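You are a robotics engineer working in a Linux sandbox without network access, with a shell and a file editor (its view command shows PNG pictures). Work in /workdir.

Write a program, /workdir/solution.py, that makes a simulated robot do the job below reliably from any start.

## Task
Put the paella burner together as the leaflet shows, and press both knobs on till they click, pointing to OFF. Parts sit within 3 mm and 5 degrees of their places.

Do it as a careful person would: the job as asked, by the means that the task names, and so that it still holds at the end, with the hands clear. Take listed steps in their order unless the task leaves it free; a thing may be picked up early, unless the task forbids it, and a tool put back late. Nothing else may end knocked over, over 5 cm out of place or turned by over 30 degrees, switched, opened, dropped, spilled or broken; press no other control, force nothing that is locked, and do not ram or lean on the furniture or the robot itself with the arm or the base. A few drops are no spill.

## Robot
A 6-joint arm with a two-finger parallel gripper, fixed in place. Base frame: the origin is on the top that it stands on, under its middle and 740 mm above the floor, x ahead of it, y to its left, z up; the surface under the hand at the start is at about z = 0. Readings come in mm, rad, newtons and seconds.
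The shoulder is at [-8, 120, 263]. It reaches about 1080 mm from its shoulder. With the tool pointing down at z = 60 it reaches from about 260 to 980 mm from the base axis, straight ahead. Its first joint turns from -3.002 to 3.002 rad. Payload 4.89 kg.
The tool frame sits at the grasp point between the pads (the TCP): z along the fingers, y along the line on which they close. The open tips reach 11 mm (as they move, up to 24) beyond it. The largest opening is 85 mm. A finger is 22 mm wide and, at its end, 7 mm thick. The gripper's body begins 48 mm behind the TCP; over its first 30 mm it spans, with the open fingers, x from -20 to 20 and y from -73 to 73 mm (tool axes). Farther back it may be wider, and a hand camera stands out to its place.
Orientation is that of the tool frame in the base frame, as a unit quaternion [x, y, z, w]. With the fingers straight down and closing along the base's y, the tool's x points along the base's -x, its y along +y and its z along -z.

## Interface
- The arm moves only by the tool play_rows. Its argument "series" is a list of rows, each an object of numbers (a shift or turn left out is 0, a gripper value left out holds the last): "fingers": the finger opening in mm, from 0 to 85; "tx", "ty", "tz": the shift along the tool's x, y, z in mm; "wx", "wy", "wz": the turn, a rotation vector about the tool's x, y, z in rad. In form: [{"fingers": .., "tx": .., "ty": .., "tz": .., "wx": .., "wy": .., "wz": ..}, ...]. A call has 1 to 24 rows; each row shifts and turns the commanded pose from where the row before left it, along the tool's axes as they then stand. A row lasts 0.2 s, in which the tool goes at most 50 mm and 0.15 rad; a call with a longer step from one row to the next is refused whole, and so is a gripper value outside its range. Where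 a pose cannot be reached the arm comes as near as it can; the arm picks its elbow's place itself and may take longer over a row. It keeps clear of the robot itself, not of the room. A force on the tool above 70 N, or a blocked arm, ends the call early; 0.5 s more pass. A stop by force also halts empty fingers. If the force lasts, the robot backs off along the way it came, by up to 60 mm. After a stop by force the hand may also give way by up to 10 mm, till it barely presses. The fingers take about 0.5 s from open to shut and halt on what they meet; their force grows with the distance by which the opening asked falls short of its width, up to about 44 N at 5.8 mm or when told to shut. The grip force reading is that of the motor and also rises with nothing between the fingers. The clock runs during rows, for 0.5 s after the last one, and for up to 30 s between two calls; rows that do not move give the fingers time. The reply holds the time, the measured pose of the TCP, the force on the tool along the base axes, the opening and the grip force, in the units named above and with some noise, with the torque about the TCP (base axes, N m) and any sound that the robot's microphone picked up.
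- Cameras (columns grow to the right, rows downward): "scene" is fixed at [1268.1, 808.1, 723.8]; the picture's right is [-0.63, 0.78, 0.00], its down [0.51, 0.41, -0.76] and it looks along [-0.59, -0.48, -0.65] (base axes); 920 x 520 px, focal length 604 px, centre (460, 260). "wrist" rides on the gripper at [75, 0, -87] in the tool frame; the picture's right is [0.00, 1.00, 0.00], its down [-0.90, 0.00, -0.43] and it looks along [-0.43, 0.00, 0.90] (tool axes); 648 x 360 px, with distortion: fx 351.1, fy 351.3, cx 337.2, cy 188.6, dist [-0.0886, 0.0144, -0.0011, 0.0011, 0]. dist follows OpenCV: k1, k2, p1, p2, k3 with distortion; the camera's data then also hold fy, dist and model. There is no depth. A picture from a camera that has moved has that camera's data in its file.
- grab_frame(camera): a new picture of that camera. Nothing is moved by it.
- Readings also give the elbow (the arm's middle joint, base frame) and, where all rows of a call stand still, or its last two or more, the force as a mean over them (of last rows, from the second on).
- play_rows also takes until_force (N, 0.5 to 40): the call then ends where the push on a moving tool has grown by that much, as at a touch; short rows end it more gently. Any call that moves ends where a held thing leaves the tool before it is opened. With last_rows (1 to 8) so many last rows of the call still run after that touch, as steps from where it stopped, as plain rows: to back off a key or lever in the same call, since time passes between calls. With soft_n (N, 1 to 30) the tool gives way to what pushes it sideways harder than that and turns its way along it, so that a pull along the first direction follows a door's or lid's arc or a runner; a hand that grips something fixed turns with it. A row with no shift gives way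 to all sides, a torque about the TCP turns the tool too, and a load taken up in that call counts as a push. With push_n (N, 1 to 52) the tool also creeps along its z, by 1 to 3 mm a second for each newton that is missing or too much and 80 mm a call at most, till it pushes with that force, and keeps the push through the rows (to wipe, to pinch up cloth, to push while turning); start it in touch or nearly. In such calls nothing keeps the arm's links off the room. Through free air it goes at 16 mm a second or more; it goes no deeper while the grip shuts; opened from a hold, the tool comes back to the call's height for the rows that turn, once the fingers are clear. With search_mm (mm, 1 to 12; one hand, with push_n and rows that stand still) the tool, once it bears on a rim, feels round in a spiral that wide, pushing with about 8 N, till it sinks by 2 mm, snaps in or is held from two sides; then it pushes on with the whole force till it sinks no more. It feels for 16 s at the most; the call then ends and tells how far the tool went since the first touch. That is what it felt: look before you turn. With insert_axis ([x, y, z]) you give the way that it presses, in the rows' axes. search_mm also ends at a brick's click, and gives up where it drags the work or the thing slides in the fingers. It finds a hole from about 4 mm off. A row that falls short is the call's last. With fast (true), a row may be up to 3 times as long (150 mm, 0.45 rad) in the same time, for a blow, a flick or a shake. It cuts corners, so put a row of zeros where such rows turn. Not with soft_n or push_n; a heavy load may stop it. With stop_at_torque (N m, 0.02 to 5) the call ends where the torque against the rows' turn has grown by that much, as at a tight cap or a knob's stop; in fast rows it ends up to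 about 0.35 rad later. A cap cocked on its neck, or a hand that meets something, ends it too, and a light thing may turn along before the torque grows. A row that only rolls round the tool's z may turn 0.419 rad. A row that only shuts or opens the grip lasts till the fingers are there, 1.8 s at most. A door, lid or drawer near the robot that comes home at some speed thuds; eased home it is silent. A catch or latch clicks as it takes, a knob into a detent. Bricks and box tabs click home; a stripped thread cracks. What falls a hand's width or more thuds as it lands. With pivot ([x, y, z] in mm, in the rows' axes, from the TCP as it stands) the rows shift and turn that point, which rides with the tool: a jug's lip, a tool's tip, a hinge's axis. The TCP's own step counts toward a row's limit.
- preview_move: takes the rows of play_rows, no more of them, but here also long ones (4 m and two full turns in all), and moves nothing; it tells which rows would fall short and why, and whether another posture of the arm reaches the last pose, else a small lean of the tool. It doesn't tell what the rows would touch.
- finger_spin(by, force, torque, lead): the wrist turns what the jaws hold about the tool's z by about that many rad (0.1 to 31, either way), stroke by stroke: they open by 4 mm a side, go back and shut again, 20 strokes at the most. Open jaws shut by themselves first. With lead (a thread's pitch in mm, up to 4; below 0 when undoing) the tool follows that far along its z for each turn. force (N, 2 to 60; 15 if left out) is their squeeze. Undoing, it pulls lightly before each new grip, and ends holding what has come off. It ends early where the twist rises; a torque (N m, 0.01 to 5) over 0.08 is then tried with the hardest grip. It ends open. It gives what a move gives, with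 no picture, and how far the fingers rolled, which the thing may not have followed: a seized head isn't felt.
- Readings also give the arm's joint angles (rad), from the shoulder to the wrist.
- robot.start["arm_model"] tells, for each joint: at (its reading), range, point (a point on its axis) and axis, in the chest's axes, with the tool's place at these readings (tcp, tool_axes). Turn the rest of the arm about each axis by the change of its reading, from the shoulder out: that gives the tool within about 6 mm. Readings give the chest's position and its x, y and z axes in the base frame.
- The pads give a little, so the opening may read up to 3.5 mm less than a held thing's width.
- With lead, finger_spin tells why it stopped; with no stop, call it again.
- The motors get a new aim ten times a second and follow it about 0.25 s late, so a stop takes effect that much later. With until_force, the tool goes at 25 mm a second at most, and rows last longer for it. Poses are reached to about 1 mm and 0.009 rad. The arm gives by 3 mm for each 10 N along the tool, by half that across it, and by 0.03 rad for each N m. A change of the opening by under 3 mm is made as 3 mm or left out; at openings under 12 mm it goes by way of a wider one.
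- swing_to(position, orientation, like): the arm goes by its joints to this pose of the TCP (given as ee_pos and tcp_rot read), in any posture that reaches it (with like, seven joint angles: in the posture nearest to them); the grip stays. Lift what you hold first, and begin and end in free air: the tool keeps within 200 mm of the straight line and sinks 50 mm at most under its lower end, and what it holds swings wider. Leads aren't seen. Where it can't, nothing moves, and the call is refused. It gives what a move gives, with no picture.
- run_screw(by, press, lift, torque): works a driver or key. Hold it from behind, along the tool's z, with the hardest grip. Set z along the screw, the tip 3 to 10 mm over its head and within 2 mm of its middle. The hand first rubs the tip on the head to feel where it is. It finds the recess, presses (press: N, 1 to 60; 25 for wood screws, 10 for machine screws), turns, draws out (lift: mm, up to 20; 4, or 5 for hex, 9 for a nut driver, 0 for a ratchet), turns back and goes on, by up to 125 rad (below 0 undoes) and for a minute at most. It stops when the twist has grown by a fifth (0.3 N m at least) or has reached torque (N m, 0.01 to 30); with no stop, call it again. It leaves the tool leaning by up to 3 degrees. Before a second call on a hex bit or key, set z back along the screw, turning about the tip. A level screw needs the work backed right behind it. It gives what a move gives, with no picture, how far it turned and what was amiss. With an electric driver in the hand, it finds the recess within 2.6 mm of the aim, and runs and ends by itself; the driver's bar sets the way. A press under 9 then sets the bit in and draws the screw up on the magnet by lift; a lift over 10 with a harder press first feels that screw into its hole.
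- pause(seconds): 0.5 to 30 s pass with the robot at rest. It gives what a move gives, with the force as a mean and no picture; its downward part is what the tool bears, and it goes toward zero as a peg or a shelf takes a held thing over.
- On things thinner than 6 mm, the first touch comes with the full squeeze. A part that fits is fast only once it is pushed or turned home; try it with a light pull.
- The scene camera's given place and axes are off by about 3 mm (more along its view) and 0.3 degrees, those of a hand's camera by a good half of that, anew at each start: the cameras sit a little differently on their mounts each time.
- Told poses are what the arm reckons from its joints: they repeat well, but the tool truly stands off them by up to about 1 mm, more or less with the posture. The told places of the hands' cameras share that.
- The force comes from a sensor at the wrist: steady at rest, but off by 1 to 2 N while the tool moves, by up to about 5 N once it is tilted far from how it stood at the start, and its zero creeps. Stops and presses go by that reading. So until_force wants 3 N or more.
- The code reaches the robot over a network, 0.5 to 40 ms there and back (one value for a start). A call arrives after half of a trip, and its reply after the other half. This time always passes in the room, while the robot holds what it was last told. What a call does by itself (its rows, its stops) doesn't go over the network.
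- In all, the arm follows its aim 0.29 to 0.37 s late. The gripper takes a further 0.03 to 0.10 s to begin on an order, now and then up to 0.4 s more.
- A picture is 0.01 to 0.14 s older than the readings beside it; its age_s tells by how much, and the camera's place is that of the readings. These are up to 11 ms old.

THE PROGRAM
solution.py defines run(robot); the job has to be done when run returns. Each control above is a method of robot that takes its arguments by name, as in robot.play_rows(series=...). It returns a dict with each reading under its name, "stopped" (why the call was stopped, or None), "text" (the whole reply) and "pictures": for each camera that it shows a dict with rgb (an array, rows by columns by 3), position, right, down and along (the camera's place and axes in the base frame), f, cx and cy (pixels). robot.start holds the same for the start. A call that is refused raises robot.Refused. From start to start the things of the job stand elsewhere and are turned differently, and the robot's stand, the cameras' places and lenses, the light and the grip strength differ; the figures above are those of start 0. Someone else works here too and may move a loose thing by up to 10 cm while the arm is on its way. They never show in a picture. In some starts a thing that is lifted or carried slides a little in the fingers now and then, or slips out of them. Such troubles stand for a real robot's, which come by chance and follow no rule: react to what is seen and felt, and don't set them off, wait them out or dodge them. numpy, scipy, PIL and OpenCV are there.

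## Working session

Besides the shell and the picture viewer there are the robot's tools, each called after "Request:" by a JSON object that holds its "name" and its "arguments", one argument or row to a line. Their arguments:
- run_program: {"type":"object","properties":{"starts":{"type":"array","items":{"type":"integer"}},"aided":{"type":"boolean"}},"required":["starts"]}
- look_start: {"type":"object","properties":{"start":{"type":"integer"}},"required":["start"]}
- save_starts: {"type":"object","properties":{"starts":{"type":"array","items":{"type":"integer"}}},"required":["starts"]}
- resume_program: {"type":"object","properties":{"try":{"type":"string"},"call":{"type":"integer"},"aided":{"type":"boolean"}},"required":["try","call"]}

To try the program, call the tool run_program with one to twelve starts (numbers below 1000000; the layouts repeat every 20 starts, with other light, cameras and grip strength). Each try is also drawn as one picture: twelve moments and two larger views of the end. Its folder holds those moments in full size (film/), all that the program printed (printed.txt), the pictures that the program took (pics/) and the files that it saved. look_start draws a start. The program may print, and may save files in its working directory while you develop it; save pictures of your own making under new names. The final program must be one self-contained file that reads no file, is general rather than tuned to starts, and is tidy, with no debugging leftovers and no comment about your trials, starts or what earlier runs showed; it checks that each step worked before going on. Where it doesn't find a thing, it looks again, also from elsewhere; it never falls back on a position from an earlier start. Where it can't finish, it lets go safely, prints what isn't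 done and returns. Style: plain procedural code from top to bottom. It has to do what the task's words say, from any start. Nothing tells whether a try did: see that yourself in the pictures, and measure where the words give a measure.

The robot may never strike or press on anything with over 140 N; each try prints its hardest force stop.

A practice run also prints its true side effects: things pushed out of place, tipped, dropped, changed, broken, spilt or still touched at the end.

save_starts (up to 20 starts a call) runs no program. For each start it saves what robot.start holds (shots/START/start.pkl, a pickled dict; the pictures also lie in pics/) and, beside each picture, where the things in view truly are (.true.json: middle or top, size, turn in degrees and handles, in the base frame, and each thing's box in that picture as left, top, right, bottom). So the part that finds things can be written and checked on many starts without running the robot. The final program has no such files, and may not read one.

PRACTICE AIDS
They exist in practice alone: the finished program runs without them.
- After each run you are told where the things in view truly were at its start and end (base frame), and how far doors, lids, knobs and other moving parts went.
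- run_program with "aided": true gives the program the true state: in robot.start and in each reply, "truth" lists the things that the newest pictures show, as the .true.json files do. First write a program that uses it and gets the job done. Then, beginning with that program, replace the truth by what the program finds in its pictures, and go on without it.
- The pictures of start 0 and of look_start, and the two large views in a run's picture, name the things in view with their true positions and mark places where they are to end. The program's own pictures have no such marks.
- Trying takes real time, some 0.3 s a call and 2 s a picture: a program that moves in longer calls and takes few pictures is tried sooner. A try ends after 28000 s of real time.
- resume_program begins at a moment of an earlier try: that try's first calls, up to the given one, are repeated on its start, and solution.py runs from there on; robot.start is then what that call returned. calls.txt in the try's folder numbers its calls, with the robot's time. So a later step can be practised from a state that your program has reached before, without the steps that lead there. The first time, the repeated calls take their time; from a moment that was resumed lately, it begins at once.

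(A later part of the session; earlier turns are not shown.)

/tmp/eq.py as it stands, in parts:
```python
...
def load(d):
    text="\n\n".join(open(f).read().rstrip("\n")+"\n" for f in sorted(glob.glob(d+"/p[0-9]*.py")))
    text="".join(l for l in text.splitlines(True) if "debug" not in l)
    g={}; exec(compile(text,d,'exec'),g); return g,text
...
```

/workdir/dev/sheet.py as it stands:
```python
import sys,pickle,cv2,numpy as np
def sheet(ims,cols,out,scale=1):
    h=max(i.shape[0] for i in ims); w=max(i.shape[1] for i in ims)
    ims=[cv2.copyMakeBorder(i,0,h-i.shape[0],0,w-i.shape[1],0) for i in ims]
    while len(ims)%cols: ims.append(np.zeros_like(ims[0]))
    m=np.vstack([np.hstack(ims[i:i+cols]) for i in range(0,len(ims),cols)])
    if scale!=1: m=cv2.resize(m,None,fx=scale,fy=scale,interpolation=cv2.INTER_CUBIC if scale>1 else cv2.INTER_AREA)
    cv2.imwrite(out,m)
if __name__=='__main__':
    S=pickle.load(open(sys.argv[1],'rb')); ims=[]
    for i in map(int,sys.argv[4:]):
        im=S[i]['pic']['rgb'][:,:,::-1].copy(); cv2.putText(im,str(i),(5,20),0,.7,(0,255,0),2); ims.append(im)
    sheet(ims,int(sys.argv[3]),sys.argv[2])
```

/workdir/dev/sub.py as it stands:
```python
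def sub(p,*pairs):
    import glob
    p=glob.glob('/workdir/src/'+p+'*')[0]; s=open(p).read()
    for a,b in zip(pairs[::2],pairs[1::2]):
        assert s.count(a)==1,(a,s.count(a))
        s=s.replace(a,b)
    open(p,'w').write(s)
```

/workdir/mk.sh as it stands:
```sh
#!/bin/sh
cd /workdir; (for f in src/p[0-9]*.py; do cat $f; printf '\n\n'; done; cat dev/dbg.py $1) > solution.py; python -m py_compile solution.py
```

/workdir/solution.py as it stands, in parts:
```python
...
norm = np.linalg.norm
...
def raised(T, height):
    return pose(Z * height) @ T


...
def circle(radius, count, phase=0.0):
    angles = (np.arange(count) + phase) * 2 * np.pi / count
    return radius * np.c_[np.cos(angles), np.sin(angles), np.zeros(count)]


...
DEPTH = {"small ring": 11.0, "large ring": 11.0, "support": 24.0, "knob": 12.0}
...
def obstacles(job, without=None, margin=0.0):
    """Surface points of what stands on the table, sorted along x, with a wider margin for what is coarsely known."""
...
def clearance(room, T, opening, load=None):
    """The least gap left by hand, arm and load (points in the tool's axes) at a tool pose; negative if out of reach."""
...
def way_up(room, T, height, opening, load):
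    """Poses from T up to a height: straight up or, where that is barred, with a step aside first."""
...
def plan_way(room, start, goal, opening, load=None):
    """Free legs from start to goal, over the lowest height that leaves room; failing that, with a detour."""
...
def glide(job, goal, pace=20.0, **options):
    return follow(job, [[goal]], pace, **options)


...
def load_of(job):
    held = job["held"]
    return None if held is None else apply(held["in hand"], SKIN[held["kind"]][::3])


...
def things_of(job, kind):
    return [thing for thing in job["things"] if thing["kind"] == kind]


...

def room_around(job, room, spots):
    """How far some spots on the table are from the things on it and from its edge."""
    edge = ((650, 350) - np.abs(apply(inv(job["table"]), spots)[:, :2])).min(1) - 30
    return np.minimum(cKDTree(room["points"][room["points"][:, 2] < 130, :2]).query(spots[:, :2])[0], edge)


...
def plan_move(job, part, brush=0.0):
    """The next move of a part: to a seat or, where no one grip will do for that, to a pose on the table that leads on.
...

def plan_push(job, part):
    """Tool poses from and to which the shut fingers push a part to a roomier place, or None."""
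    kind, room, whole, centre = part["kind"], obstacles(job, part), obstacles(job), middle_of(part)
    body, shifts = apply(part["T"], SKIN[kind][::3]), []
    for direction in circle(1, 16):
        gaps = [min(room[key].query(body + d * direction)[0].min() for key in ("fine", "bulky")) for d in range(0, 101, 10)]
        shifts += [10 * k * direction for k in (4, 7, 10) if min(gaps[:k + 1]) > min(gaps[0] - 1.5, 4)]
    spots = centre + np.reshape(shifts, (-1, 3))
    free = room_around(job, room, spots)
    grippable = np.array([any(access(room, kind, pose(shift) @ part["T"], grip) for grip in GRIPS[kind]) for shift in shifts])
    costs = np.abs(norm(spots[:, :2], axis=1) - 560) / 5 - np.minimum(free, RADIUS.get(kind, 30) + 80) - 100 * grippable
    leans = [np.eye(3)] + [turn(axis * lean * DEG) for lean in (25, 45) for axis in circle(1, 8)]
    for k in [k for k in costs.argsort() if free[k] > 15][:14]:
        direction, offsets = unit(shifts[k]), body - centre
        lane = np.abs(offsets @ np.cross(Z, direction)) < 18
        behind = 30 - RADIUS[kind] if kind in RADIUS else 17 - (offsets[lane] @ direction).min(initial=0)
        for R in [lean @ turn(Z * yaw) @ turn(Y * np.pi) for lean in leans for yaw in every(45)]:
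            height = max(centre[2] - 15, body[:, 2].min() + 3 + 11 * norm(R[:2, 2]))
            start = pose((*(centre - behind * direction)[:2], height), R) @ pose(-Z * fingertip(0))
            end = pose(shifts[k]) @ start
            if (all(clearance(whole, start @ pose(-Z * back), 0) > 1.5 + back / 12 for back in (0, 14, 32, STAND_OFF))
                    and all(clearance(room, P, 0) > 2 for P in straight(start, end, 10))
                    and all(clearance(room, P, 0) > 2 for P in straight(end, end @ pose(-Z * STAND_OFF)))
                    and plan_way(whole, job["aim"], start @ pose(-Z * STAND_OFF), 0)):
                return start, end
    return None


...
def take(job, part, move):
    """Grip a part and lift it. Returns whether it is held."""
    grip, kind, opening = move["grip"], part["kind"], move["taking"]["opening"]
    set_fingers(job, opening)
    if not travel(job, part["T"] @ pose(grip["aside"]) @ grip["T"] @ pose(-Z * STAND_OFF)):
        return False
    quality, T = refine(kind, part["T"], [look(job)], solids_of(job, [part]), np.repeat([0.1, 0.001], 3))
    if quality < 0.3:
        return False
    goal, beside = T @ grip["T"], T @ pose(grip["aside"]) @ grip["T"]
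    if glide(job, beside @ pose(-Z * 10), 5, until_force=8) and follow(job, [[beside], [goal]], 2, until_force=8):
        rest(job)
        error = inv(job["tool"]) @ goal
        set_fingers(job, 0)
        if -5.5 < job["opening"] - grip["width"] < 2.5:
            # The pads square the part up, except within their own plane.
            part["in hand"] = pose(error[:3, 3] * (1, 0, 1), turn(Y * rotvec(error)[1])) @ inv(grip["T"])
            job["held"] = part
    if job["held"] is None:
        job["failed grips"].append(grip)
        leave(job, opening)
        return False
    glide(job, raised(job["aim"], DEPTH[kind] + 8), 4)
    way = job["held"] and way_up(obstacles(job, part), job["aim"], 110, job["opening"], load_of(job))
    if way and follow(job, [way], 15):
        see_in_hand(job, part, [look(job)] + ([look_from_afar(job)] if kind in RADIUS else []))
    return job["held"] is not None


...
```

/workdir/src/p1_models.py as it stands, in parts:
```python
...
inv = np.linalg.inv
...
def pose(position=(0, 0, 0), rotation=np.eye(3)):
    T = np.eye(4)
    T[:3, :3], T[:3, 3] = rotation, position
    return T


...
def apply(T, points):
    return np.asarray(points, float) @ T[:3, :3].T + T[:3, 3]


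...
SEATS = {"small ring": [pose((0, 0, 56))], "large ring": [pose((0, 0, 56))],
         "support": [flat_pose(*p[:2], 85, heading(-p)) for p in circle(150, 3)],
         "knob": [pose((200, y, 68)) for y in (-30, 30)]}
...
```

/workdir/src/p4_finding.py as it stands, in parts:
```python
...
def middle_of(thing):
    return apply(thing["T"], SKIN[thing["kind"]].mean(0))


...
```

View /tmp/a.png

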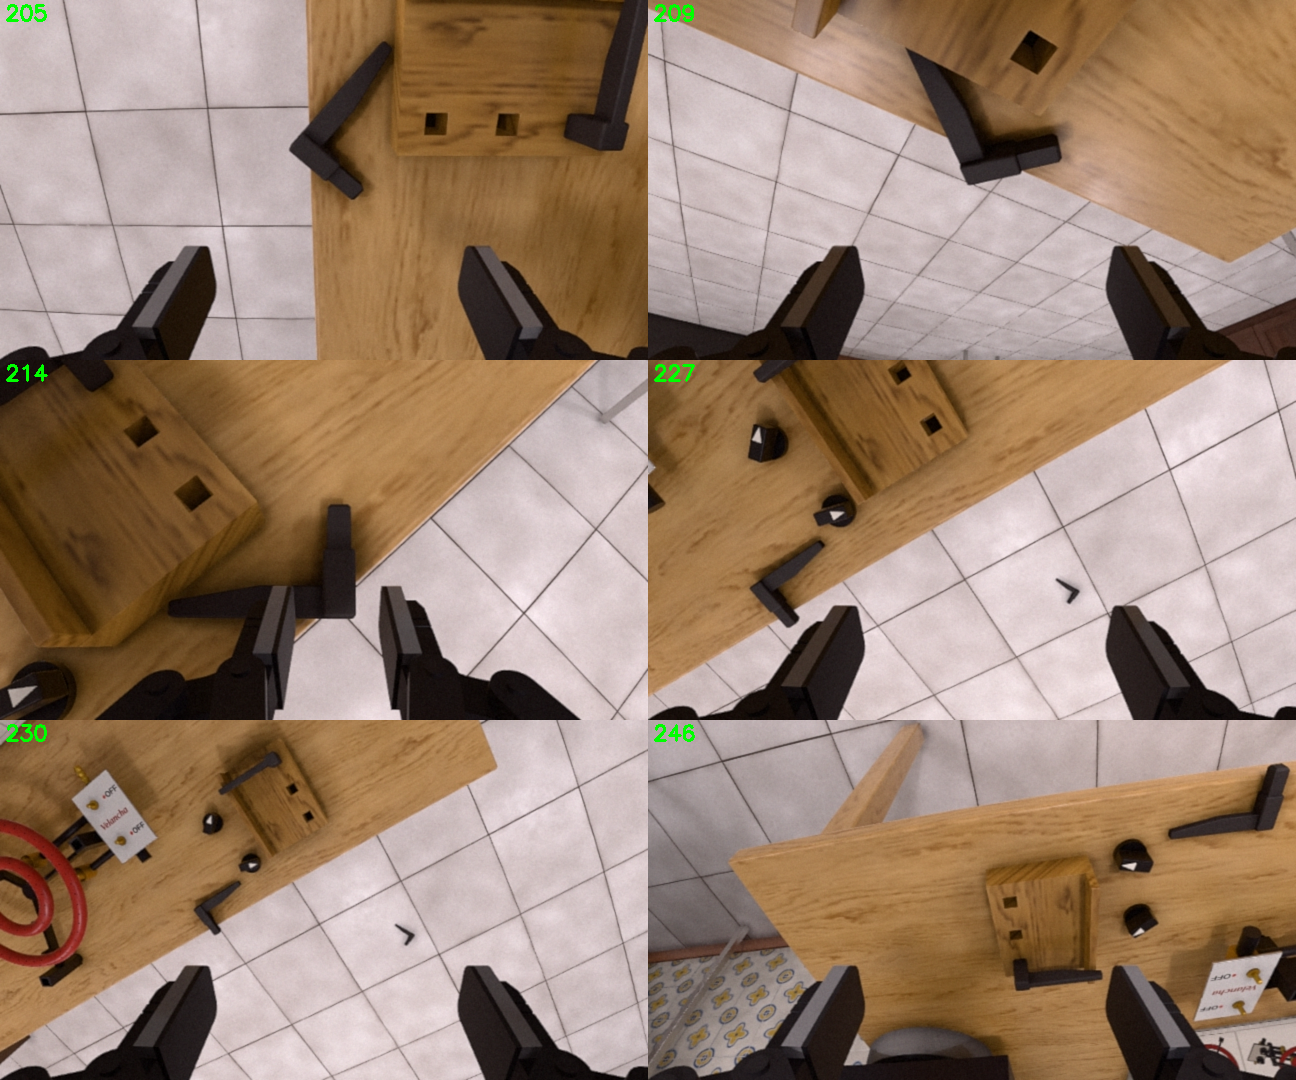

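```bash
cd /workdir && cat dev/dbg.py dev/ev2.py dev/sum.py; grep -h "table\|found" runs/030_start79/log.txt | head -20
```

```text
def debug(*a):
    def show(x):
        if getattr(x, "shape", 0) == (4, 4):
            return "(%.1f %.1f %.1f|%.1f %.1f %.1f)" % (*x[:3, 3], *Rotation.from_matrix(x[:3, :3]).as_euler("ZYX", degrees=True)[::-1])
        if isinstance(x, (float, np.floating)):
            return "%.3g" % x if abs(x) < 100 else "%.0f" % x
            return "[" + " ".join(map(show, x)) + "]"
        return str(x)
    line = " ".join(map(show, a))
    with open("log.txt", "a") as f:
        f.write(line + "\n")


import pickle, time
_shots = [0]
_make_view = make_view


def make_view(picture, hidden_by=()):
    view = _make_view(picture, hidden_by)
    view["shot"] = _shots[0]
    _shots[0] += 1
    return view


def dump(name, job, part=None, views=()):
    keep = {k: v for k, v in job.items() if k not in ("robot", "reply", "failed grips")}
    with open("dump.pkl", "ab") as f:
        pickle.dump((name, keep, {"part": part, "views": [{k: v for k, v in view.items() if k not in ("rgb", "maps")} for view in views]}), f)
"""planner on truth layouts"""
exec(open('/workdir/dev/load.py').read())
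import sys
def debug(*a): pass
class Fake:
    def __init__(s,st): s.st=st
    def grab_frame(s,camera): return s.st
import copy
_cache={}
def true_job(n,side):
    import os
    f=f"/tmp/tj{n}_{side}.pkl"
    if not os.path.exists(f): j={k:v for k,v in true_job0(n,side).items() if k not in ("robot","reply")}; open(f,"wb").write(pickle.dumps(j))
    return pickle.load(open(f,"rb"))
def true_job0(n,side):
    st=pickle.load(open(f'/workdir/shots/{n}/start.pkl','rb'))
    job={"robot":Fake(st),"held":None,"mount":np.eye(4),"scene mount":np.eye(4),"failed grips":[],"snaps":0}
    note(job,st); job['aim']=job['hub']=job['tool']; first_look(job)
    for t in truth(n):
        c=np.array(t['centre']); yaw=t['yaw']*DEG; nm=t['name']
        if 'frame' in nm: job['frame']['T']=flat_pose(c[0],c[1],0,yaw)@pose((-80,0,0))
        if 'ring' in nm: job['things'].append({'kind':nm.split()[0]+' ring','T':flat_pose(c[0],c[1],0,yaw)})
        if 'knob' in nm: job['things'].append({'kind':'knob','T':flat_pose(c[0],c[1],0,yaw)})
        if 'holder' in nm: job['things'].append({'kind':'holder','T':flat_pose(c[0],c[1],0,yaw+np.pi)})
        if nm=='pan support':
            tl=t['tilt']; R=turn(Z*(yaw+np.pi))@(turn(X*side*tl*DEG) if tl>55 else turn(Y*tl*DEG))
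            if tl>80: R=turn(Z*(yaw+np.pi))@RESTS['support'][side<0][:3,:3]
            T=pose(c-R@(38.5,0,5),R)
            if tl>80: T[2,3]=8
            job['things'].append({'kind':'support','T':T,'tilt':tl})
    return job
if __name__=='__main__':
  for n in map(int,sys.argv[1:]):
    job=true_job(n,1); out=[]; t0=time.time()
    for kind in SEATS:
        for part in sorted(things_of(job,kind),key=lambda p:p['T'][2,2]):
            s=kind[0]+str(part.get('tilt',''))+':'
            for k in range(3):
                m=plan_move(job,part)
                if not m: s+='FAIL'; break
                part['T']=m['target']; s+='%.0f'%m['cost']+('>' if m['seat'] is None else '')
                if m['seat'] is not None: part['seat']=m['seat']; break
            out.append(s)
    print(n,' '.join(out),'rice' if things_of(job,'rice box') else 'NORICE','%.0fs'%(time.time()-t0),flush=True)
import sys,glob,re
for r in sorted(glob.glob(f'/workdir/runs/{sys.argv[1]}*')):
    L=open(r+'/log.txt').read().splitlines(); out=[]; cur=''; prev=''
    for l in L:
        t=l.split()
        if l.startswith('=='): cur=(t[1][0].upper() if t[2]=='ring' else t[1][0])+l.split('(')[0].split()[-1]
        e=None
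        if 'no way' in l: e='noway'
        elif 'fell short' in l: e='SHORT'
        elif 'passed its limit' in l or 'blocked' in l: e='FORCE'
        elif 'left the tool' in l: e='LOST'
        elif 'thud' in l: e='thud'
        elif l.startswith('  before grip') and float(t[2])<.3: e='moved(%s)'%t[2]
        elif 'changed by as much' in l and prev.startswith('  before grip'): e='BUMP'
        elif l.startswith('  felt'): e='felt'
        elif l.startswith('  pressed'): e='press'
        elif l.startswith('  fallen'): e='fallen'
        elif l.startswith('  push'): e='push'+('None' if 'None' in l else '')
        elif l.startswith('  move None'): e='NOMOVE'
        elif l.startswith('  move [None'): e='via'
        elif l.startswith('    slipped'): e='slip'
        elif l.startswith('  gripped') and float(t[-2])<4: e='EMPTY'
        elif l.startswith('  table') and cur: e='survey'
        elif l.startswith('check') and float(t[2] if t[1] in('knob','support') else t[3])<.55: e='check:'+t[1]+(t[2] if t[1] in('knob','support') else t[3])
        elif l.startswith('calibrate') and float(t[2])<.85: e='cal'+t[2]
        if e and (not out or out[-1]!=cur+':'+e): out.append(cur+':'+e)
        prev=l
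    print(r.split('/')[-1],L[-1],' '.join(out))
  table (556.0 88.0 0.0|0.0 0.0 180.0) leaflet (568.0 8.0 0.0|0.0 0.0 -178.0) rice 0.319 (1116.0 -162.0 0.0|0.0 0.0 150.0)
  table (550.0 82.0 0.0|0.0 0.0 179.5) leaflet (565.7 13.1 0.0|0.0 0.0 -178.5) rice 0.843 (1071.3 -161.3 0.0|0.0 0.0 -160.0)
  found large ring 0.795 (954.9 151.7 0.4|0.1 0.0 3.7)
  found large ring 0.000205 (633.5 224.9 62.7|-2.7 3.5 -178.0)
  found small ring 0.806 (211.7 105.6 -0.5|-0.5 -0.5 -6.4)
  found small ring 0.000298 (633.7 225.9 40.7|4.8 -2.9 -178.1)
  found knob 0.793 (308.2 377.9 -2.0|-4.0 -0.4 154.5)
  found knob 0.756 (324.4 293.4 -1.0|-3.1 -0.0 -153.1)
  found knob 0.264 (212.9 407.3 10.0|108.6 -4.4 -49.1)
  found support 0.923 (427.9 425.8 7.0|-89.7 3.3 -179.0)
  found support 0.782 (150.8 421.7 7.6|-91.6 2.6 -42.3)
  found support 0.632 (186.5 269.7 27.7|0.1 0.3 -0.1)
  found support 0.391 (426.0 390.9 30.6|-174.4 3.5 179.1)
```

```bash
cd /workdir && cat dev/load.py; export OMP_NUM_THREADS=1 OPENBLAS_NUM_THREADS=1; cat > dev/edge.py <<'EOF'
exec(open('/workdir/dev/load.py').read())
import glob,re
def P(s):
    a,b=s.split('|'); return pose([float(v) for v in a.split()],Rotation.from_euler('ZYX',[float(v) for v in b.split()][::-1],degrees=True).as_matrix())
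def logged_job(r):
    L=open(r+'/log.txt').read().split('\n==')[0].splitlines()
    t=[l for l in L if l.startswith('  table')][-1]; ps=re.findall(r'\(([^)]*)\)',t)
    job={'table':P(ps[0]),'held':None,'failed grips':[]}
    job['frame']={'kind':'frame','T':P(re.findall(r'\(([^)]*)\)',[l for l in L if l.startswith('calibrate')][-1])[0])}
    job['things']=[job['frame'],{'kind':'stand','T':np.eye(4)},{'kind':'wall','T':job['table']},{'kind':'leaflet','T':P(ps[1])}]
    for kind in SEATS:
        for l in [l for l in L if l.startswith('  found '+kind)][:len(SEATS[kind])]:
            job['things'].append({'kind':kind,'T':P(re.findall(r'\(([^)]*)\)',l)[0])})
    for l in L:
        if l.startswith('  holder'): job['things'].append({'kind':'holder','T':P(re.findall(r'\(([^)]*)\)',l)[0])})
    return job
RUNS=sorted(glob.glob('/workdir/runs/030*')+glob.glob('/workdir/runs/024*'),key=lambda r:int(r.split('start')[1])%20)
if __name__=='__main__':
  for r in RUNS:
    try: job=logged_job(r)
    except Exception as e: print(r,'--',e); continue
    print(r.split('/')[-1],int(r.split('start')[1])%20,' '.join('%s:%.0f'%(t['kind'][:2],((650,350)-np.abs(apply(inv(job['table']),middle_of(t))[:2])).min()) for t in job['things'] if t['kind'] in SEATS))
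EOF
python dev/edge.py; python dev/sum.py 030; python dev/sum.py 024
```

```text
import glob, pickle, json, time
def dump(*a,**k): pass
def debug(*a): print(*[desc(x) if getattr(x,"shape",0)==(4,4) else (round(float(x),3) if isinstance(x,float) else x) for x in a])
for f in sorted(glob.glob('/workdir/src/p[0-9]*.py')): exec(compile(open(f).read(),f,'exec'))
from sheet import sheet
np.set_printoptions(precision=2,suppress=True,linewidth=170)
def truth(i): return json.load(open(f'/workdir/shots/{i%20}/pics/000_scene.true.json'))['things']
def desc(T): return f"({T[0,3]:.1f},{T[1,3]:.1f},{T[2,3]:.1f}) ypr {Rotation.from_matrix(T[:3,:3]).as_euler('ZYX',degrees=True).round(1)}"
def overlay(view,things,k=1,gam=.8):
    im=cv2.resize((255*(view['rgb'][:,:,::-1]/255.)**gam).astype(np.uint8),None,fx=k,fy=k,interpolation=cv2.INTER_CUBIC)
    for kind,T in things:
        for s in placed(SOLIDS[kind],T):
            if apply(inv(view['T']),s['corners'])[:,2].min()<20 or (s['paint']=='red' and False): continue
            px=(project(view,s['corners'])+.5)*k-.5
            if s['paint']=='red':
                for u in px[[0,8]]: cv2.circle(im,tuple(u.round().astype(int)),1,(0,255,0),-1)
            else: cv2.polylines(im,[cv2.convexHull((px*8).round().astype(np.int32))],True,(0,255,0),1,cv2.LINE_AA,3)
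    return im

def undump(run):
    run=glob.glob(f'/workdir/runs/{run}')[0]
    pics=sorted(glob.glob(run+'/pics/*.png'),key=lambda f:int(f.split('/')[-1].split('_')[0])); pics=[p for p in pics if not p.split('/')[-1].startswith('000_')]
    def fill(x):
        if isinstance(x,dict):
            if 'shot' in x and 'rgb' not in x: x['rgb']=cv2.imread(pics[x['shot']])[:,:,::-1].copy(); x['maps']={}
            elif 'kind' not in x: [fill(v) for v in x.values()]
        elif isinstance(x,list): [fill(v) for v in x]
    out=[]
    with open(run+'/dump.pkl','rb') as f:
        while True:
            try: out.append(pickle.load(f))
            except EOFError: break
    for o in out: fill(o[2])
    return out
030_start60 0 sm:318 la:250 su:236 su:133 su:167 kn:249 kn:92
/workdir/runs/024_start40 -- list index out of range
/workdir/runs/024_start41 -- list index out of range
030_start62 2 sm:291 la:210 su:92 su:33 su:166 kn:39 kn:44
/workdir/runs/024_start42 -- list index out of range
030_start63 3 sm:310 la:194 su:137 su:-5 su:180 kn:28 kn:35
/workdir/runs/024_start44 -- list index out of range
030_start65 5 sm:323 la:264 su:20 su:77 su:123 kn:116 kn:46
030_start66 6 sm:310 la:225 su:52 su:188 su:127 kn:45 kn:178
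/workdir/runs/024_start46 -- list index out of range
030_start127 7 sm:327 la:282 su:172 su:120 su:165 kn:76 kn:11
/workdir/runs/024_start48 -- list index out of range
/workdir/runs/024_start49 -- list index out of range
030_start70 10 sm:309 la:196 su:14 su:4 su:149 kn:18 kn:111
030_start71 11 sm:301 la:207 su:172 su:19 su:78 kn:34 kn:95
/workdir/runs/024_start52 -- list index out of range
/workdir/runs/024_start53 -- list index out of range
030_start74 14 sm:297 la:221 su:34 su:128 su:91 kn:47 kn:23
/workdir/runs/024_start55 -- list index out of range
/workdir/runs/024_start56 -- list index out of range
030_start77 17 sm:319 la:217 su:122 su:3 su:125 kn:14 kn:124
030_start78 18 sm:310 la:178 su:136 su:45 su:91 kn:32 kn:26
030_start79 19 sm:312 la:244 su:23 su:14 su:165 kn:57 kn:141
030_start127 END 583 [] 68.3 S83.5:noway s315:slip
030_start60 END 682 [] 81.6 S68.9:via L245:moved(0)
030_start62 END 763 [] 97.6 L159:moved(0.00232) s266:via s330:slip s386:slip s386:felt s458:LOST s484:slip k606:felt
030_start63 END 835 [] 128 L156:slip s230:via s230:moved(0.299) s262:via s331:slip s398:via s466:slip s466:felt s541:felt k665:slip k665:felt k745:felt
030_start65 END 582 [] 69.9 s229:slip
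030_start66 END 673 [] 106 S68:via s318:slip s387:slip s454:slip k517:slip
030_start70 END 638 [] 87.8 S61.7:via s303:slip
030_start71 END 770 [] 104 s237:via s302:slip s364:felt s433:slip k490:push k518:push k679:slip k679:felt
030_start74 END 581 [] 64.8 s242:slip s306:slip
030_start77 END 662 [] 98 S62.1:via s298:slip s360:slip k483:EMPTY
030_start78 END 677 [] 90.8 S83.2:via s394:slip k588:felt
030_start79 END 726 [] 101 S60.8:via s315:slip s381:slip s444:slip
024_start40 END 673 [] 96.6 S65.4:noway S65.4:via s322:slip
024_start41 END 674 [] 105 s299:pushNone s299:NOMOVE s311:fallen s375:felt s445:slip k507:felt k586:felt
024_start42 END 771 [] 116 S63.4:moved(0) S97:via S173:BUMP s361:via s361:FORCE s424:slip
024_start44 END 654 [] 83.4 s248:slip s312:via s376:slip
024_start46 END 801 [] 127 S101:via S101:slip S197:slip s347:slip s416:slip s479:via s479:LOST s527:slip
024_start48 END 635 [] 77 S87.5:noway
024_start49 END 598 [] 73.5 s256:slip
024_start52 END 709 [] 85.6 s231:slip s231:felt s349:via s349:slip s406:slip s472:slip s472:felt k543:slip k612:moved(0)
024_start53 END 613 [] 74.5 s250:moved(0.257) s269:slip s336:felt k464:slip k532:slip
024_start55 END 725 [] 116 :noway S70.9:noway S70.9:via S156:noway s305:slip s305:felt s374:slip s438:via s498:slip k565:felt
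024_start56 END 816 [] 136 S80.8:via S80.8:LOST S138:fallen S138:via L360:LOST L389:moved(0) s476:slip k668:felt
```

```bash
cd /workdir && cp -r src src_032 && cp solution.py dev/solution_032.py && export OMP_NUM_THREADS=1 OPENBLAS_NUM_THREADS=1 && cat > /tmp/t3.py <<'EOF'
exec(open('dev/sub.py').read())
sub('p5','''def room_around(job, room, spots):
    """How far some spots on the table are from the things on it and from its edge."""
    edge = ((650, 350) - np.abs(apply(inv(job["table"]), spots)[:, :2])).min(1) - 30
    return np.minimum(cKDTree(room["points"][room["points"][:, 2] < 130, :2]).query(spots[:, :2])[0], edge)
''','''def from_edge(job, points):
    return ((650, 350) - np.abs(apply(inv(job["table"]), points)[..., :2])).min(-1)


def room_around(job, room, spots):
    """How far some spots on the table are from the things on it and from its edge."""
    things = cKDTree(room["points"][room["points"][:, 2] < 130, :2])
    return np.minimum(things.query(spots[:, :2])[0], from_edge(job, spots) - 30)
''',
'''def plan_push(job, part):''','''def plan_way_in(job, part):
    """Two tool poses that bring a part just gripped at the table's edge further in, as low as there is room for, or None."""
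    middle, load, opening = middle_of(part), load_of(job), job["opening"]
    if from_edge(job, middle) > 70:
        return None
    room, overhang, options = obstacles(job, part), max(-apply(job["aim"], load)[:, 2].min(), 0), []
    for lift in (8, 20, 38, 62):
        low = raised(job["aim"], overhang + lift)
        first = clearance(room, low, opening, load)
        for direction in circle(1, 16) if first > 1 else []:
            for distance in range(10, 131, 10):
                end = pose(distance * direction) @ low
                if clearance(room, end, opening, load) < min(first + distance / 8, 6) - 0.5:
                    break
                gain = min(from_edge(job, middle + distance * direction), 90) - from_edge(job, middle)
                options.append((gain - distance / 10 - lift / 2, low, end))
    for worth, low, end in sorted(options, key=lambda o: -o[0]):
        if worth > 0 and all(clearance(room, raised(end, up), opening, load) > 5 for up in range(20, 121, 20)):
            return low, end
    return None


def plan_push(job, part):''')
sub('p6','''    glide(job, raised(job["aim"], DEPTH[kind] + 8), 4)
    way = job["held"] and''','''    way_in = plan_way_in(job, part)
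    if way_in: debug("  way in", from_edge(job, middle_of(part)), way_in[1][:3, 3] - job["aim"][:3, 3])
    if way_in is None:
        glide(job, raised(job["aim"], DEPTH[kind] + 8), 4)
    elif glide(job, way_in[0], 4):
        glide(job, way_in[1], 5, until_force=8)
    way = job["held"] and''')
EOF
python /tmp/t3.py && cat > dev/edge2.py <<'EOF'
__name__='x'
exec(open('/workdir/dev/edge.py').read())
def debug(*a): pass
for r in [r for r in RUNS if '030' in r]:
    job=logged_job(r); out=[]
    for kind in SEATS:
        for part in sorted(things_of(job,kind),key=lambda p:p['T'][2,2]):
            for k in range(3):
                job['held']=None; m=plan_move(job,part)
                if not m: out.append('FAIL'); break
                job['aim']=part['T']@m['grip']['T']; job['opening']=m['grip']['width']-2; part['in hand']=inv(m['grip']['T']); job['held']=part
                t0=time.time(); w=plan_way_in(job,part); e=from_edge(job,middle_of(part))
                if e<70:
                    if w:
                        s=w[1][:3,3]-job['aim'][:3,3]
                        ok=plan_way(obstacles(job,part),way_up(obstacles(job,part),w[1],110,job['opening'],load_of(job))[-1],raised(m['target'],DEPTH[kind]+35)@m['grip']['T'],job['opening'],load_of(job))
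                    out.append('%s %.0f->%s (%.1fs)'%(kind[0],e,'%.0f d%.0f z%.0f%s'%(from_edge(job,middle_of(part)+s),norm(s[:2]),s[2],'' if ok else ' NOWAY') if w else 'none',time.time()-t0))
                part['T']=m['target']
                if m['seat'] is not None: part['seat']=m['seat']; break
    print(r.split('/')[-1],' | '.join(out),flush=True)
EOF
python dev/edge2.py
```

```text
030_start60 
030_start62 s 33->93 d60 z63 (0.5s) | k 44->94 d50 z10 (0.9s) | k 39->96 d80 z8 (0.9s)
030_start63 s -5->88 d130 z50 (0.7s) | k 28->92 d70 z9 (0.9s) | k 35->90 d60 z9 (1.0s)
030_start65 s 20->35 d40 z8 (0.9s) | k 46->96 d50 z11 (0.8s)
030_start66 s 52->92 d40 z9 (0.8s) | k 45->95 d50 z9 (0.8s)
030_start127 k 11->96 d120 z41 (0.8s)
030_start70 s 4->94 d90 z62 (0.8s) | s 14->94 d80 z9 (0.8s) | k 18->90 d100 z8 (0.8s)
030_start71 s 19->69 d130 z38 (1.1s) | FAIL | k 34->71 d40 z20 (0.8s)
030_start74 s 34->90 d80 z11 (0.7s) | k 23->97 d80 z10 (0.9s) | k 47->89 d60 z8 (0.8s)
030_start77 s 3->96 d100 z63 (0.8s) | k 14->97 d90 z8 (1.0s)
030_start78 s 45->91 d50 z38 (0.6s) | k 26->91 d70 z9 (1.0s) | k 32->92 d60 z8 (1.1s)
030_start79 s 14->94 d80 z39 (0.7s) | s 23->97 d80 z40 (1.1s) | k 57->94 d40 z11 (0.8s)
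```

```bash
cd /workdir && ./mk.sh
```

```text
(no output)
```

Request:
{"name": "run_program", "arguments": {
  "starts": [219,301,302,303,305,309,310,311,313,314,317,318]
}}

```text
start 219: the program ran to its end; ended at 662 s after 411 calls; force stops 0; side effects: none; picture: runs/033_start219/film.png
truly, at the start (base frame, mm): burner frame middle [553.0, 224.0, 43.0], turned -178.0 degrees; small burner ring middle [210.0, 106.0, 20.0], turned -179.0 degrees; large burner ring middle [953.0, 153.0, 20.0], turned -114.0 degrees; pan support middle [387.0, 421.0, 6.0], turned 1.0 degrees; pan support middle [180.0, 401.0, 6.0], turned 138.0 degrees; pan support middle [223.0, 270.0, 35.0], turned 180.0 degrees; gas knob middle [323.0, 294.0, 12.0], turned -142.0 degrees; gas knob middle [306.0, 378.0, 12.0], turned 165.0 degrees; leaflet middle [564.0, -79.0, 133.0], turned -179.0 degrees
truly, at the end (base frame, mm): burner frame middle [553.0, 224.0, 43.0], turned -178.0 degrees; small burner ring middle [633.0, 228.0, 76.0], turned -178.0 degrees; large burner ring middle [633.0, 228.0, 76.0], turned -178.0 degrees; pan support middle [685.0, 325.0, 89.0], turned 62.0 degrees; pan support middle [522.0, 224.0, 89.0], turned -178.0 degrees; pan support middle [692.0, 134.0, 89.0], turned -58.0 degrees; gas knob middle [434.0, 190.0, 80.0], turned -178.0 degrees; gas knob middle [431.0, 250.0, 80.0], turned -177.0 degrees; leaflet middle [564.0, -79.0, 133.0], turned -179.0 degrees
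The burner is assembled.

start 301: the program ran to its end; ended at 1334 s after 791 calls; force stops 0; side effects: none; picture: runs/033_start301/film.png
truly, at the start (base frame, mm): burner frame middle [524.0, 212.0, 43.0], turned 175.0 degrees; small burner ring middle [229.0, 111.0, 20.0], turned -178.0 degrees; large burner ring middle [902.0, 266.0, 20.0], turned -143.0 degrees; pan support middle [223.0, 360.0, 35.0], turned -180.0 degrees; pan support middle [68.0, 379.0, 7.0], turned 1.0 degrees; pan support middle [71.0, 249.0, 6.0], turned 85.0 degrees; gas knob middle [678.0, 412.0, 12.0], turned -160.0 degrees; gas knob middle [302.0, 407.0, 12.0], turned -94.0 degrees; support holder middle [215.0, 315.0, 27.0], turned -180.0 degrees
truly, at the end (base frame, mm): burner frame middle [535.0, 223.0, 43.0], turned 171.0 degrees; small burner ring middle [613.0, 210.0, 76.0], turned 171.0 degrees; large burner ring middle [614.0, 210.0, 76.0], turned 171.0 degrees; pan support middle [653.0, 106.0, 89.0], turned -69.0 degrees; pan support middle [684.0, 295.0, 89.0], turned 51.0 degrees; pan support middle [505.0, 228.0, 89.0], turned 171.0 degrees; gas knob middle [421.0, 272.0, 80.0], turned 171.0 degrees; gas knob middle [412.0, 213.0, 80.0], turned 171.0 degrees
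The support needs another attempt.
The support needs another attempt.
The support needs another attempt.
The support needs another attempt.
The support needs another attempt.
The support needs another attempt.
The support has slipped out of the fingers.
The support needs another attempt.
The burner is assembled.

start 302: the program ran to its end; ended at 970 s after 615 calls; force stops 0; side effects: none; picture: runs/033_start302/film.png
truly, at the start (base frame, mm): burner frame middle [527.0, 199.0, 43.0], turned 177.0 degrees; small burner ring middle [226.0, 142.0, 20.0], turned -160.0 degrees; large burner ring middle [909.0, 219.0, 20.0], turned 120.0 degrees; pan support middle [60.0, 337.0, 6.0], turned 137.0 degrees; pan support middle [269.0, 399.0, 7.0], turned 169.0 degrees; pan support middle [247.0, 269.0, 35.0], turned -178.0 degrees; gas knob middle [598.0, 392.0, 12.0], turned -58.0 degrees; gas knob middle [348.0, 389.0, 12.0], turned 132.0 degrees; support holder middle [237.0, 314.0, 27.0], turned -178.0 degrees
truly, at the end (base frame, mm): burner frame middle [527.0, 199.0, 43.0], turned 177.0 degrees; small burner ring middle [606.0, 194.0, 76.0], turned 177.0 degrees; large burner ring middle [606.0, 195.0, 76.0], turned 177.0 degrees; pan support middle [496.0, 201.0, 89.0], turned 177.0 degrees; pan support middle [656.0, 95.0, 89.0], turned -63.0 degrees; pan support middle [668.0, 287.0, 89.0], turned 57.0 degrees; gas knob middle [408.0, 236.0, 80.0], turned 177.0 degrees; gas knob middle [405.0, 176.0, 80.0], turned 177.0 degrees
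The large ring has slipped out of the fingers.
The large ring needs another attempt.
The support needs another attempt.
The knob needs another attempt.
The burner is assembled.

start 303: the program ran to its end; ended at 820 s after 487 calls; force stops 0; side effects: none; picture: runs/033_start303/film.png
truly, at the start (base frame, mm): burner frame middle [590.0, -155.0, 43.0], turned 3.0 degrees; small burner ring middle [881.0, -71.0, 20.0], turned 6.0 degrees; large burner ring middle [259.0, -190.0, 20.0], turned -95.0 degrees; pan support middle [826.0, -365.0, -13.0], turned -70.0 degrees; pan support middle [1051.0, -215.0, 6.0], turned -38.0 degrees; pan support middle [927.0, -203.0, 6.0], turned -15.0 degrees; gas knob middle [632.0, -354.0, 12.0], turned 139.0 degrees; gas knob middle [720.0, -346.0, 12.0], turned -59.0 degrees; leaflet middle [621.0, 150.0, 133.0], turned 9.0 degrees; support holder middle [885.0, -265.0, 27.0], turned 0.0 degrees
truly, at the end (base frame, mm): burner frame middle [591.0, -155.0, 43.0], turned 3.0 degrees; small burner ring middle [511.0, -160.0, 76.0], turned 3.0 degrees; large burner ring middle [511.0, -160.0, 76.0], turned 3.0 degrees; pan support middle [450.0, -67.0, 89.0], turned 123.0 degrees; pan support middle [461.0, -259.0, 89.0], turned -117.0 degrees; pan support middle [622.0, -153.0, 89.0], turned 3.0 degrees; gas knob middle [709.0, -118.0, 80.0], turned 3.0 degrees; gas knob middle [712.0, -178.0, 80.0], turned 3.0 degrees
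The support has slipped out of the fingers.
The support needs another attempt.
The support has slipped out of the fingers.
The support needs another attempt.
The burner is assembled.

start 305: the program ran to its end; ended at 598 s after 388 calls; force stops 0; side effects: none; picture: runs/033_start305/film.png
truly, at the start (base frame, mm): burner frame middle [561.0, 235.0, 43.0], turned -15.0 degrees; small burner ring middle [244.0, 113.0, 20.0], turned -153.0 degrees; large burner ring middle [934.0, 63.0, 20.0], turned 101.0 degrees; pan support middle [223.0, 360.0, 35.0], turned -180.0 degrees; pan support middle [223.0, 315.0, 35.0], turned -180.0 degrees; pan support middle [147.0, 428.0, 6.0], turned 4.0 degrees; gas knob middle [303.0, 392.0, 12.0], turned 177.0 degrees; gas knob middle [109.0, 323.0, 12.0], turned 130.0 degrees; support holder middle [215.0, 315.0, 27.0], turned -180.0 degrees
truly, at the end (base frame, mm): burner frame middle [561.0, 235.0, 43.0], turned -15.0 degrees; small burner ring middle [485.0, 256.0, 76.0], turned -15.0 degrees; large burner ring middle [485.0, 255.0, 76.0], turned -15.0 degrees; pan support middle [406.0, 178.0, 89.0], turned -135.0 degrees; pan support middle [591.0, 227.0, 89.0], turned -15.0 degrees; pan support middle [457.0, 363.0, 89.0], turned 105.0 degrees; gas knob middle [669.0, 174.0, 80.0], turned -16.0 degrees; gas knob middle [685.0, 232.0, 80.0], turned -15.0 degrees
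The burner is assembled.

start 309: the program ran to its end; ended at 665 s after 416 calls; force stops 0; side effects: none; picture: runs/033_start309/film.png
truly, at the start (base frame, mm): burner frame middle [553.0, 216.0, 43.0], turned 176.0 degrees; small burner ring middle [271.0, 142.0, 20.0], turned -147.0 degrees; large burner ring middle [975.0, 194.0, 20.0], turned 22.0 degrees; pan support middle [85.0, 373.0, 6.0], turned 162.0 degrees; pan support middle [229.0, 316.0, 35.0], turned 177.0 degrees; pan support middle [339.0, 405.0, 6.0], turned 0.0 degrees; gas knob middle [495.0, 408.0, 12.0], turned -94.0 degrees; gas knob middle [423.0, 419.0, 12.0], turned 87.0 degrees; leaflet middle [497.0, -61.0, 133.0], turned 180.0 degrees
truly, at the end (base frame, mm): burner frame middle [553.0, 216.0, 43.0], turned 176.0 degrees; small burner ring middle [633.0, 211.0, 76.0], turned 176.0 degrees; large burner ring middle [632.0, 211.0, 76.0], turned 176.0 degrees; pan support middle [695.0, 303.0, 89.0], turned 56.0 degrees; pan support middle [522.0, 218.0, 89.0], turned 176.0 degrees; pan support middle [682.0, 111.0, 89.0], turned -64.0 degrees; gas knob middle [435.0, 254.0, 80.0], turned 176.0 degrees; gas knob middle [431.0, 194.0, 80.0], turned 176.0 degrees; leaflet middle [497.0, -61.0, 133.0], turned 180.0 degrees
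The knob needs another attempt.
The burner is assembled.

start 310: the program ran to its end; ended at 682 s after 425 calls; force stops 0; side effects: none; picture: runs/033_start310/film.png
truly, at the start (base frame, mm): burner frame middle [515.0, 185.0, 43.0], turned 180.0 degrees; small burner ring middle [207.0, 74.0, 20.0], turned 178.0 degrees; large burner ring middle [900.0, 186.0, 20.0], turned 107.0 degrees; pan support middle [255.0, 362.0, 6.0], turned 144.0 degrees; pan support middle [102.0, 349.0, 6.0], turned 116.0 degrees; pan support middle [225.0, 236.0, 35.0], turned 178.0 degrees; gas knob middle [518.0, 365.0, 12.0], turned 113.0 degrees; gas knob middle [308.0, 274.0, 12.0], turned 13.0 degrees; leaflet middle [490.0, -157.0, 133.0], turned -170.0 degrees
truly, at the end (base frame, mm): burner frame middle [515.0, 185.0, 43.0], turned -180.0 degrees; small burner ring middle [595.0, 185.0, 76.0], turned 180.0 degrees; large burner ring middle [595.0, 185.0, 76.0], turned 180.0 degrees; pan support middle [650.0, 89.0, 89.0], turned -60.0 degrees; pan support middle [484.0, 185.0, 89.0], turned -180.0 degrees; pan support middle [650.0, 281.0, 89.0], turned 60.0 degrees; gas knob middle [395.0, 215.0, 80.0], turned 180.0 degrees; gas knob middle [395.0, 155.0, 80.0], turned -180.0 degrees
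The burner is assembled.

start 311: the program ran to its end; ended at 731 s after 458 calls; force stops 0; side effects: none; picture: runs/033_start311/film.png
truly, at the start (base frame, mm): burner frame middle [538.0, 310.0, 43.0], turned 9.0 degrees; small burner ring middle [248.0, 185.0, 20.0], turned -152.0 degrees; large burner ring middle [912.0, 275.0, 20.0], turned -138.0 degrees; pan support middle [223.0, 410.0, 35.0], turned -180.0 degrees; pan support middle [191.0, 480.0, 6.0], turned 0.0 degrees; pan support middle [93.0, 194.0, 6.0], turned -130.0 degrees; gas knob middle [312.0, 392.0, 12.0], turned -134.0 degrees; gas knob middle [308.0, 453.0, 12.0], turned -55.0 degrees; support holder middle [215.0, 365.0, 27.0], turned -180.0 degrees
truly, at the end (base frame, mm): burner frame middle [538.0, 310.0, 43.0], turned 9.0 degrees; small burner ring middle [459.0, 297.0, 76.0], turned 9.0 degrees; large burner ring middle [460.0, 297.0, 76.0], turned 9.0 degrees; pan support middle [390.0, 384.0, 89.0], turned 129.0 degrees; pan support middle [569.0, 314.0, 89.0], turned 9.0 degrees; pan support middle [419.0, 195.0, 89.0], turned -111.0 degrees; gas knob middle [653.0, 357.0, 80.0], turned 8.0 degrees; gas knob middle [662.0, 298.0, 80.0], turned 8.0 degrees
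The support has slipped out of the fingers.
The support needs another attempt.
The knob needs another attempt.
The burner is assembled.

start 313: the program ran to its end; ended at 638 s after 415 calls; force stops 0; side effects: none; picture: runs/033_start313/film.png
truly, at the start (base frame, mm): burner frame middle [535.0, 260.0, 43.0], turned 178.0 degrees; small burner ring middle [252.0, 109.0, 20.0], turned -124.0 degrees; large burner ring middle [899.0, 218.0, 20.0], turned 152.0 degrees; pan support middle [193.0, 395.0, 6.0], turned 149.0 degrees; pan support middle [223.0, 315.0, 35.0], turned 180.0 degrees; pan support middle [66.0, 233.0, 7.0], turned -26.0 degrees; gas knob middle [323.0, 371.0, 12.0], turned 153.0 degrees; gas knob middle [85.0, 322.0, 12.0], turned -125.0 degrees; leaflet middle [497.0, -129.0, 133.0], turned 173.0 degrees
truly, at the end (base frame, mm): burner frame middle [535.0, 260.0, 43.0], turned 178.0 degrees; small burner ring middle [614.0, 257.0, 76.0], turned 177.0 degrees; large burner ring middle [614.0, 257.0, 76.0], turned 178.0 degrees; pan support middle [674.0, 350.0, 89.0], turned 58.0 degrees; pan support middle [666.0, 159.0, 89.0], turned -62.0 degrees; pan support middle [504.0, 261.0, 89.0], turned 178.0 degrees; gas knob middle [413.0, 235.0, 80.0], turned 178.0 degrees; gas knob middle [416.0, 295.0, 80.0], turned 177.0 degrees
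The large ring has slipped out of the fingers.
The large ring needs another attempt.
The large ring needs another attempt.
The burner is assembled.

start 314: the program ran to its end; ended at 639 s after 406 calls; force stops 0; side effects: none; picture: runs/033_start314/film.png
truly, at the start (base frame, mm): burner frame middle [519.0, 234.0, 43.0], turned 179.0 degrees; small burner ring middle [231.0, 138.0, 20.0], turned -158.0 degrees; large burner ring middle [865.0, 216.0, 20.0], turned -69.0 degrees; pan support middle [133.0, 390.0, 6.0], turned 175.0 degrees; pan support middle [280.0, 338.0, 35.0], turned 22.0 degrees; pan support middle [112.0, 286.0, 6.0], turned 96.0 degrees; gas knob middle [547.0, 390.0, 12.0], turned -140.0 degrees; gas knob middle [439.0, 414.0, 12.0], turned -175.0 degrees; leaflet middle [487.0, -103.0, 133.0], turned -178.0 degrees; support holder middle [215.0, 315.0, 27.0], turned -180.0 degrees
truly, at the end (base frame, mm): burner frame middle [519.0, 234.0, 43.0], turned 179.0 degrees; small burner ring middle [598.0, 233.0, 76.0], turned 179.0 degrees; large burner ring middle [599.0, 232.0, 76.0], turned 179.0 degrees; pan support middle [656.0, 327.0, 89.0], turned 59.0 degrees; pan support middle [652.0, 135.0, 89.0], turned -61.0 degrees; pan support middle [488.0, 235.0, 89.0], turned 179.0 degrees; gas knob middle [398.0, 206.0, 80.0], turned 179.0 degrees; gas knob middle [399.0, 266.0, 80.0], turned 179.0 degrees
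The knob needs another attempt.
The burner is assembled.

start 317: the program ran to its end; ended at 997 s after 599 calls; force stops 0; side effects: none; picture: runs/033_start317/film.png
truly, at the start (base frame, mm): burner frame middle [550.0, 209.0, 43.0], turned -174.0 degrees; small burner ring middle [216.0, 84.0, 20.0], turned -137.0 degrees; large burner ring middle [902.0, 212.0, 20.0], turned 21.0 degrees; pan support middle [96.0, 334.0, 6.0], turned -99.0 degrees; pan support middle [240.0, 309.0, 35.0], turned 179.0 degrees; pan support middle [254.0, 409.0, 6.0], turned 136.0 degrees; gas knob middle [335.0, 309.0, 12.0], turned 83.0 degrees; gas knob middle [562.0, 417.0, 12.0], turned -68.0 degrees; leaflet middle [558.0, -98.0, 133.0], turned -177.0 degrees
truly, at the end (base frame, mm): burner frame middle [550.0, 209.0, 43.0], turned -174.0 degrees; small burner ring middle [630.0, 216.0, 76.0], turned -174.0 degrees; large burner ring middle [629.0, 217.0, 76.0], turned -174.0 degrees; pan support middle [519.0, 206.0, 89.0], turned -174.0 degrees; pan support middle [694.0, 127.0, 89.0], turned -54.0 degrees; pan support middle [675.0, 318.0, 89.0], turned 66.0 degrees; gas knob middle [427.0, 227.0, 80.0], turned -175.0 degrees; gas knob middle [433.0, 167.0, 80.0], turned -174.0 degrees; leaflet middle [558.0, -98.0, 133.0], turned -177.0 degrees
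The small ring has slipped out of the fingers.
The small ring needs another attempt.
The large ring needs another attempt.
The support has slipped out of the fingers.
The support needs another attempt.
The support needs another attempt.
The support has slipped out of the fingers.
The support needs another attempt.
The burner is assembled.

start 318: the program ran to its end; ended at 870 s after 540 calls; force stops 0; side effects: none; picture: runs/033_start318/film.png
truly, at the start (base frame, mm): burner frame middle [518.0, 189.0, 43.0], turned 180.0 degrees; small burner ring middle [207.0, 118.0, 20.0], turned -160.0 degrees; large burner ring middle [896.0, 255.0, 20.0], turned -173.0 degrees; pan support middle [236.0, 392.0, 35.0], turned 180.0 degrees; pan support middle [236.0, 347.0, 35.0], turned 180.0 degrees; pan support middle [98.0, 288.0, 6.0], turned 66.0 degrees; gas knob middle [492.0, 404.0, 12.0], turned -43.0 degrees; gas knob middle [409.0, 411.0, 12.0], turned 17.0 degrees; support holder middle [227.0, 347.0, 27.0], turned 180.0 degrees
truly, at the end (base frame, mm): burner frame middle [518.0, 189.0, 43.0], turned 180.0 degrees; small burner ring middle [598.0, 188.0, 76.0], turned 179.0 degrees; large burner ring middle [598.0, 188.0, 76.0], turned 179.0 degrees; pan support middle [653.0, 93.0, 89.0], turned -60.0 degrees; pan support middle [487.0, 190.0, 89.0], turned 180.0 degrees; pan support middle [654.0, 284.0, 89.0], turned 60.0 degrees; gas knob middle [398.0, 160.0, 80.0], turned 179.0 degrees; gas knob middle [398.0, 220.0, 80.0], turned 179.0 degrees; leaflet middle [467.0, -91.0, 133.0], turned 179.0 degrees
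The knob needs another attempt.
The knob needs another attempt.
The knob needs another attempt.
The burner is assembled.
```

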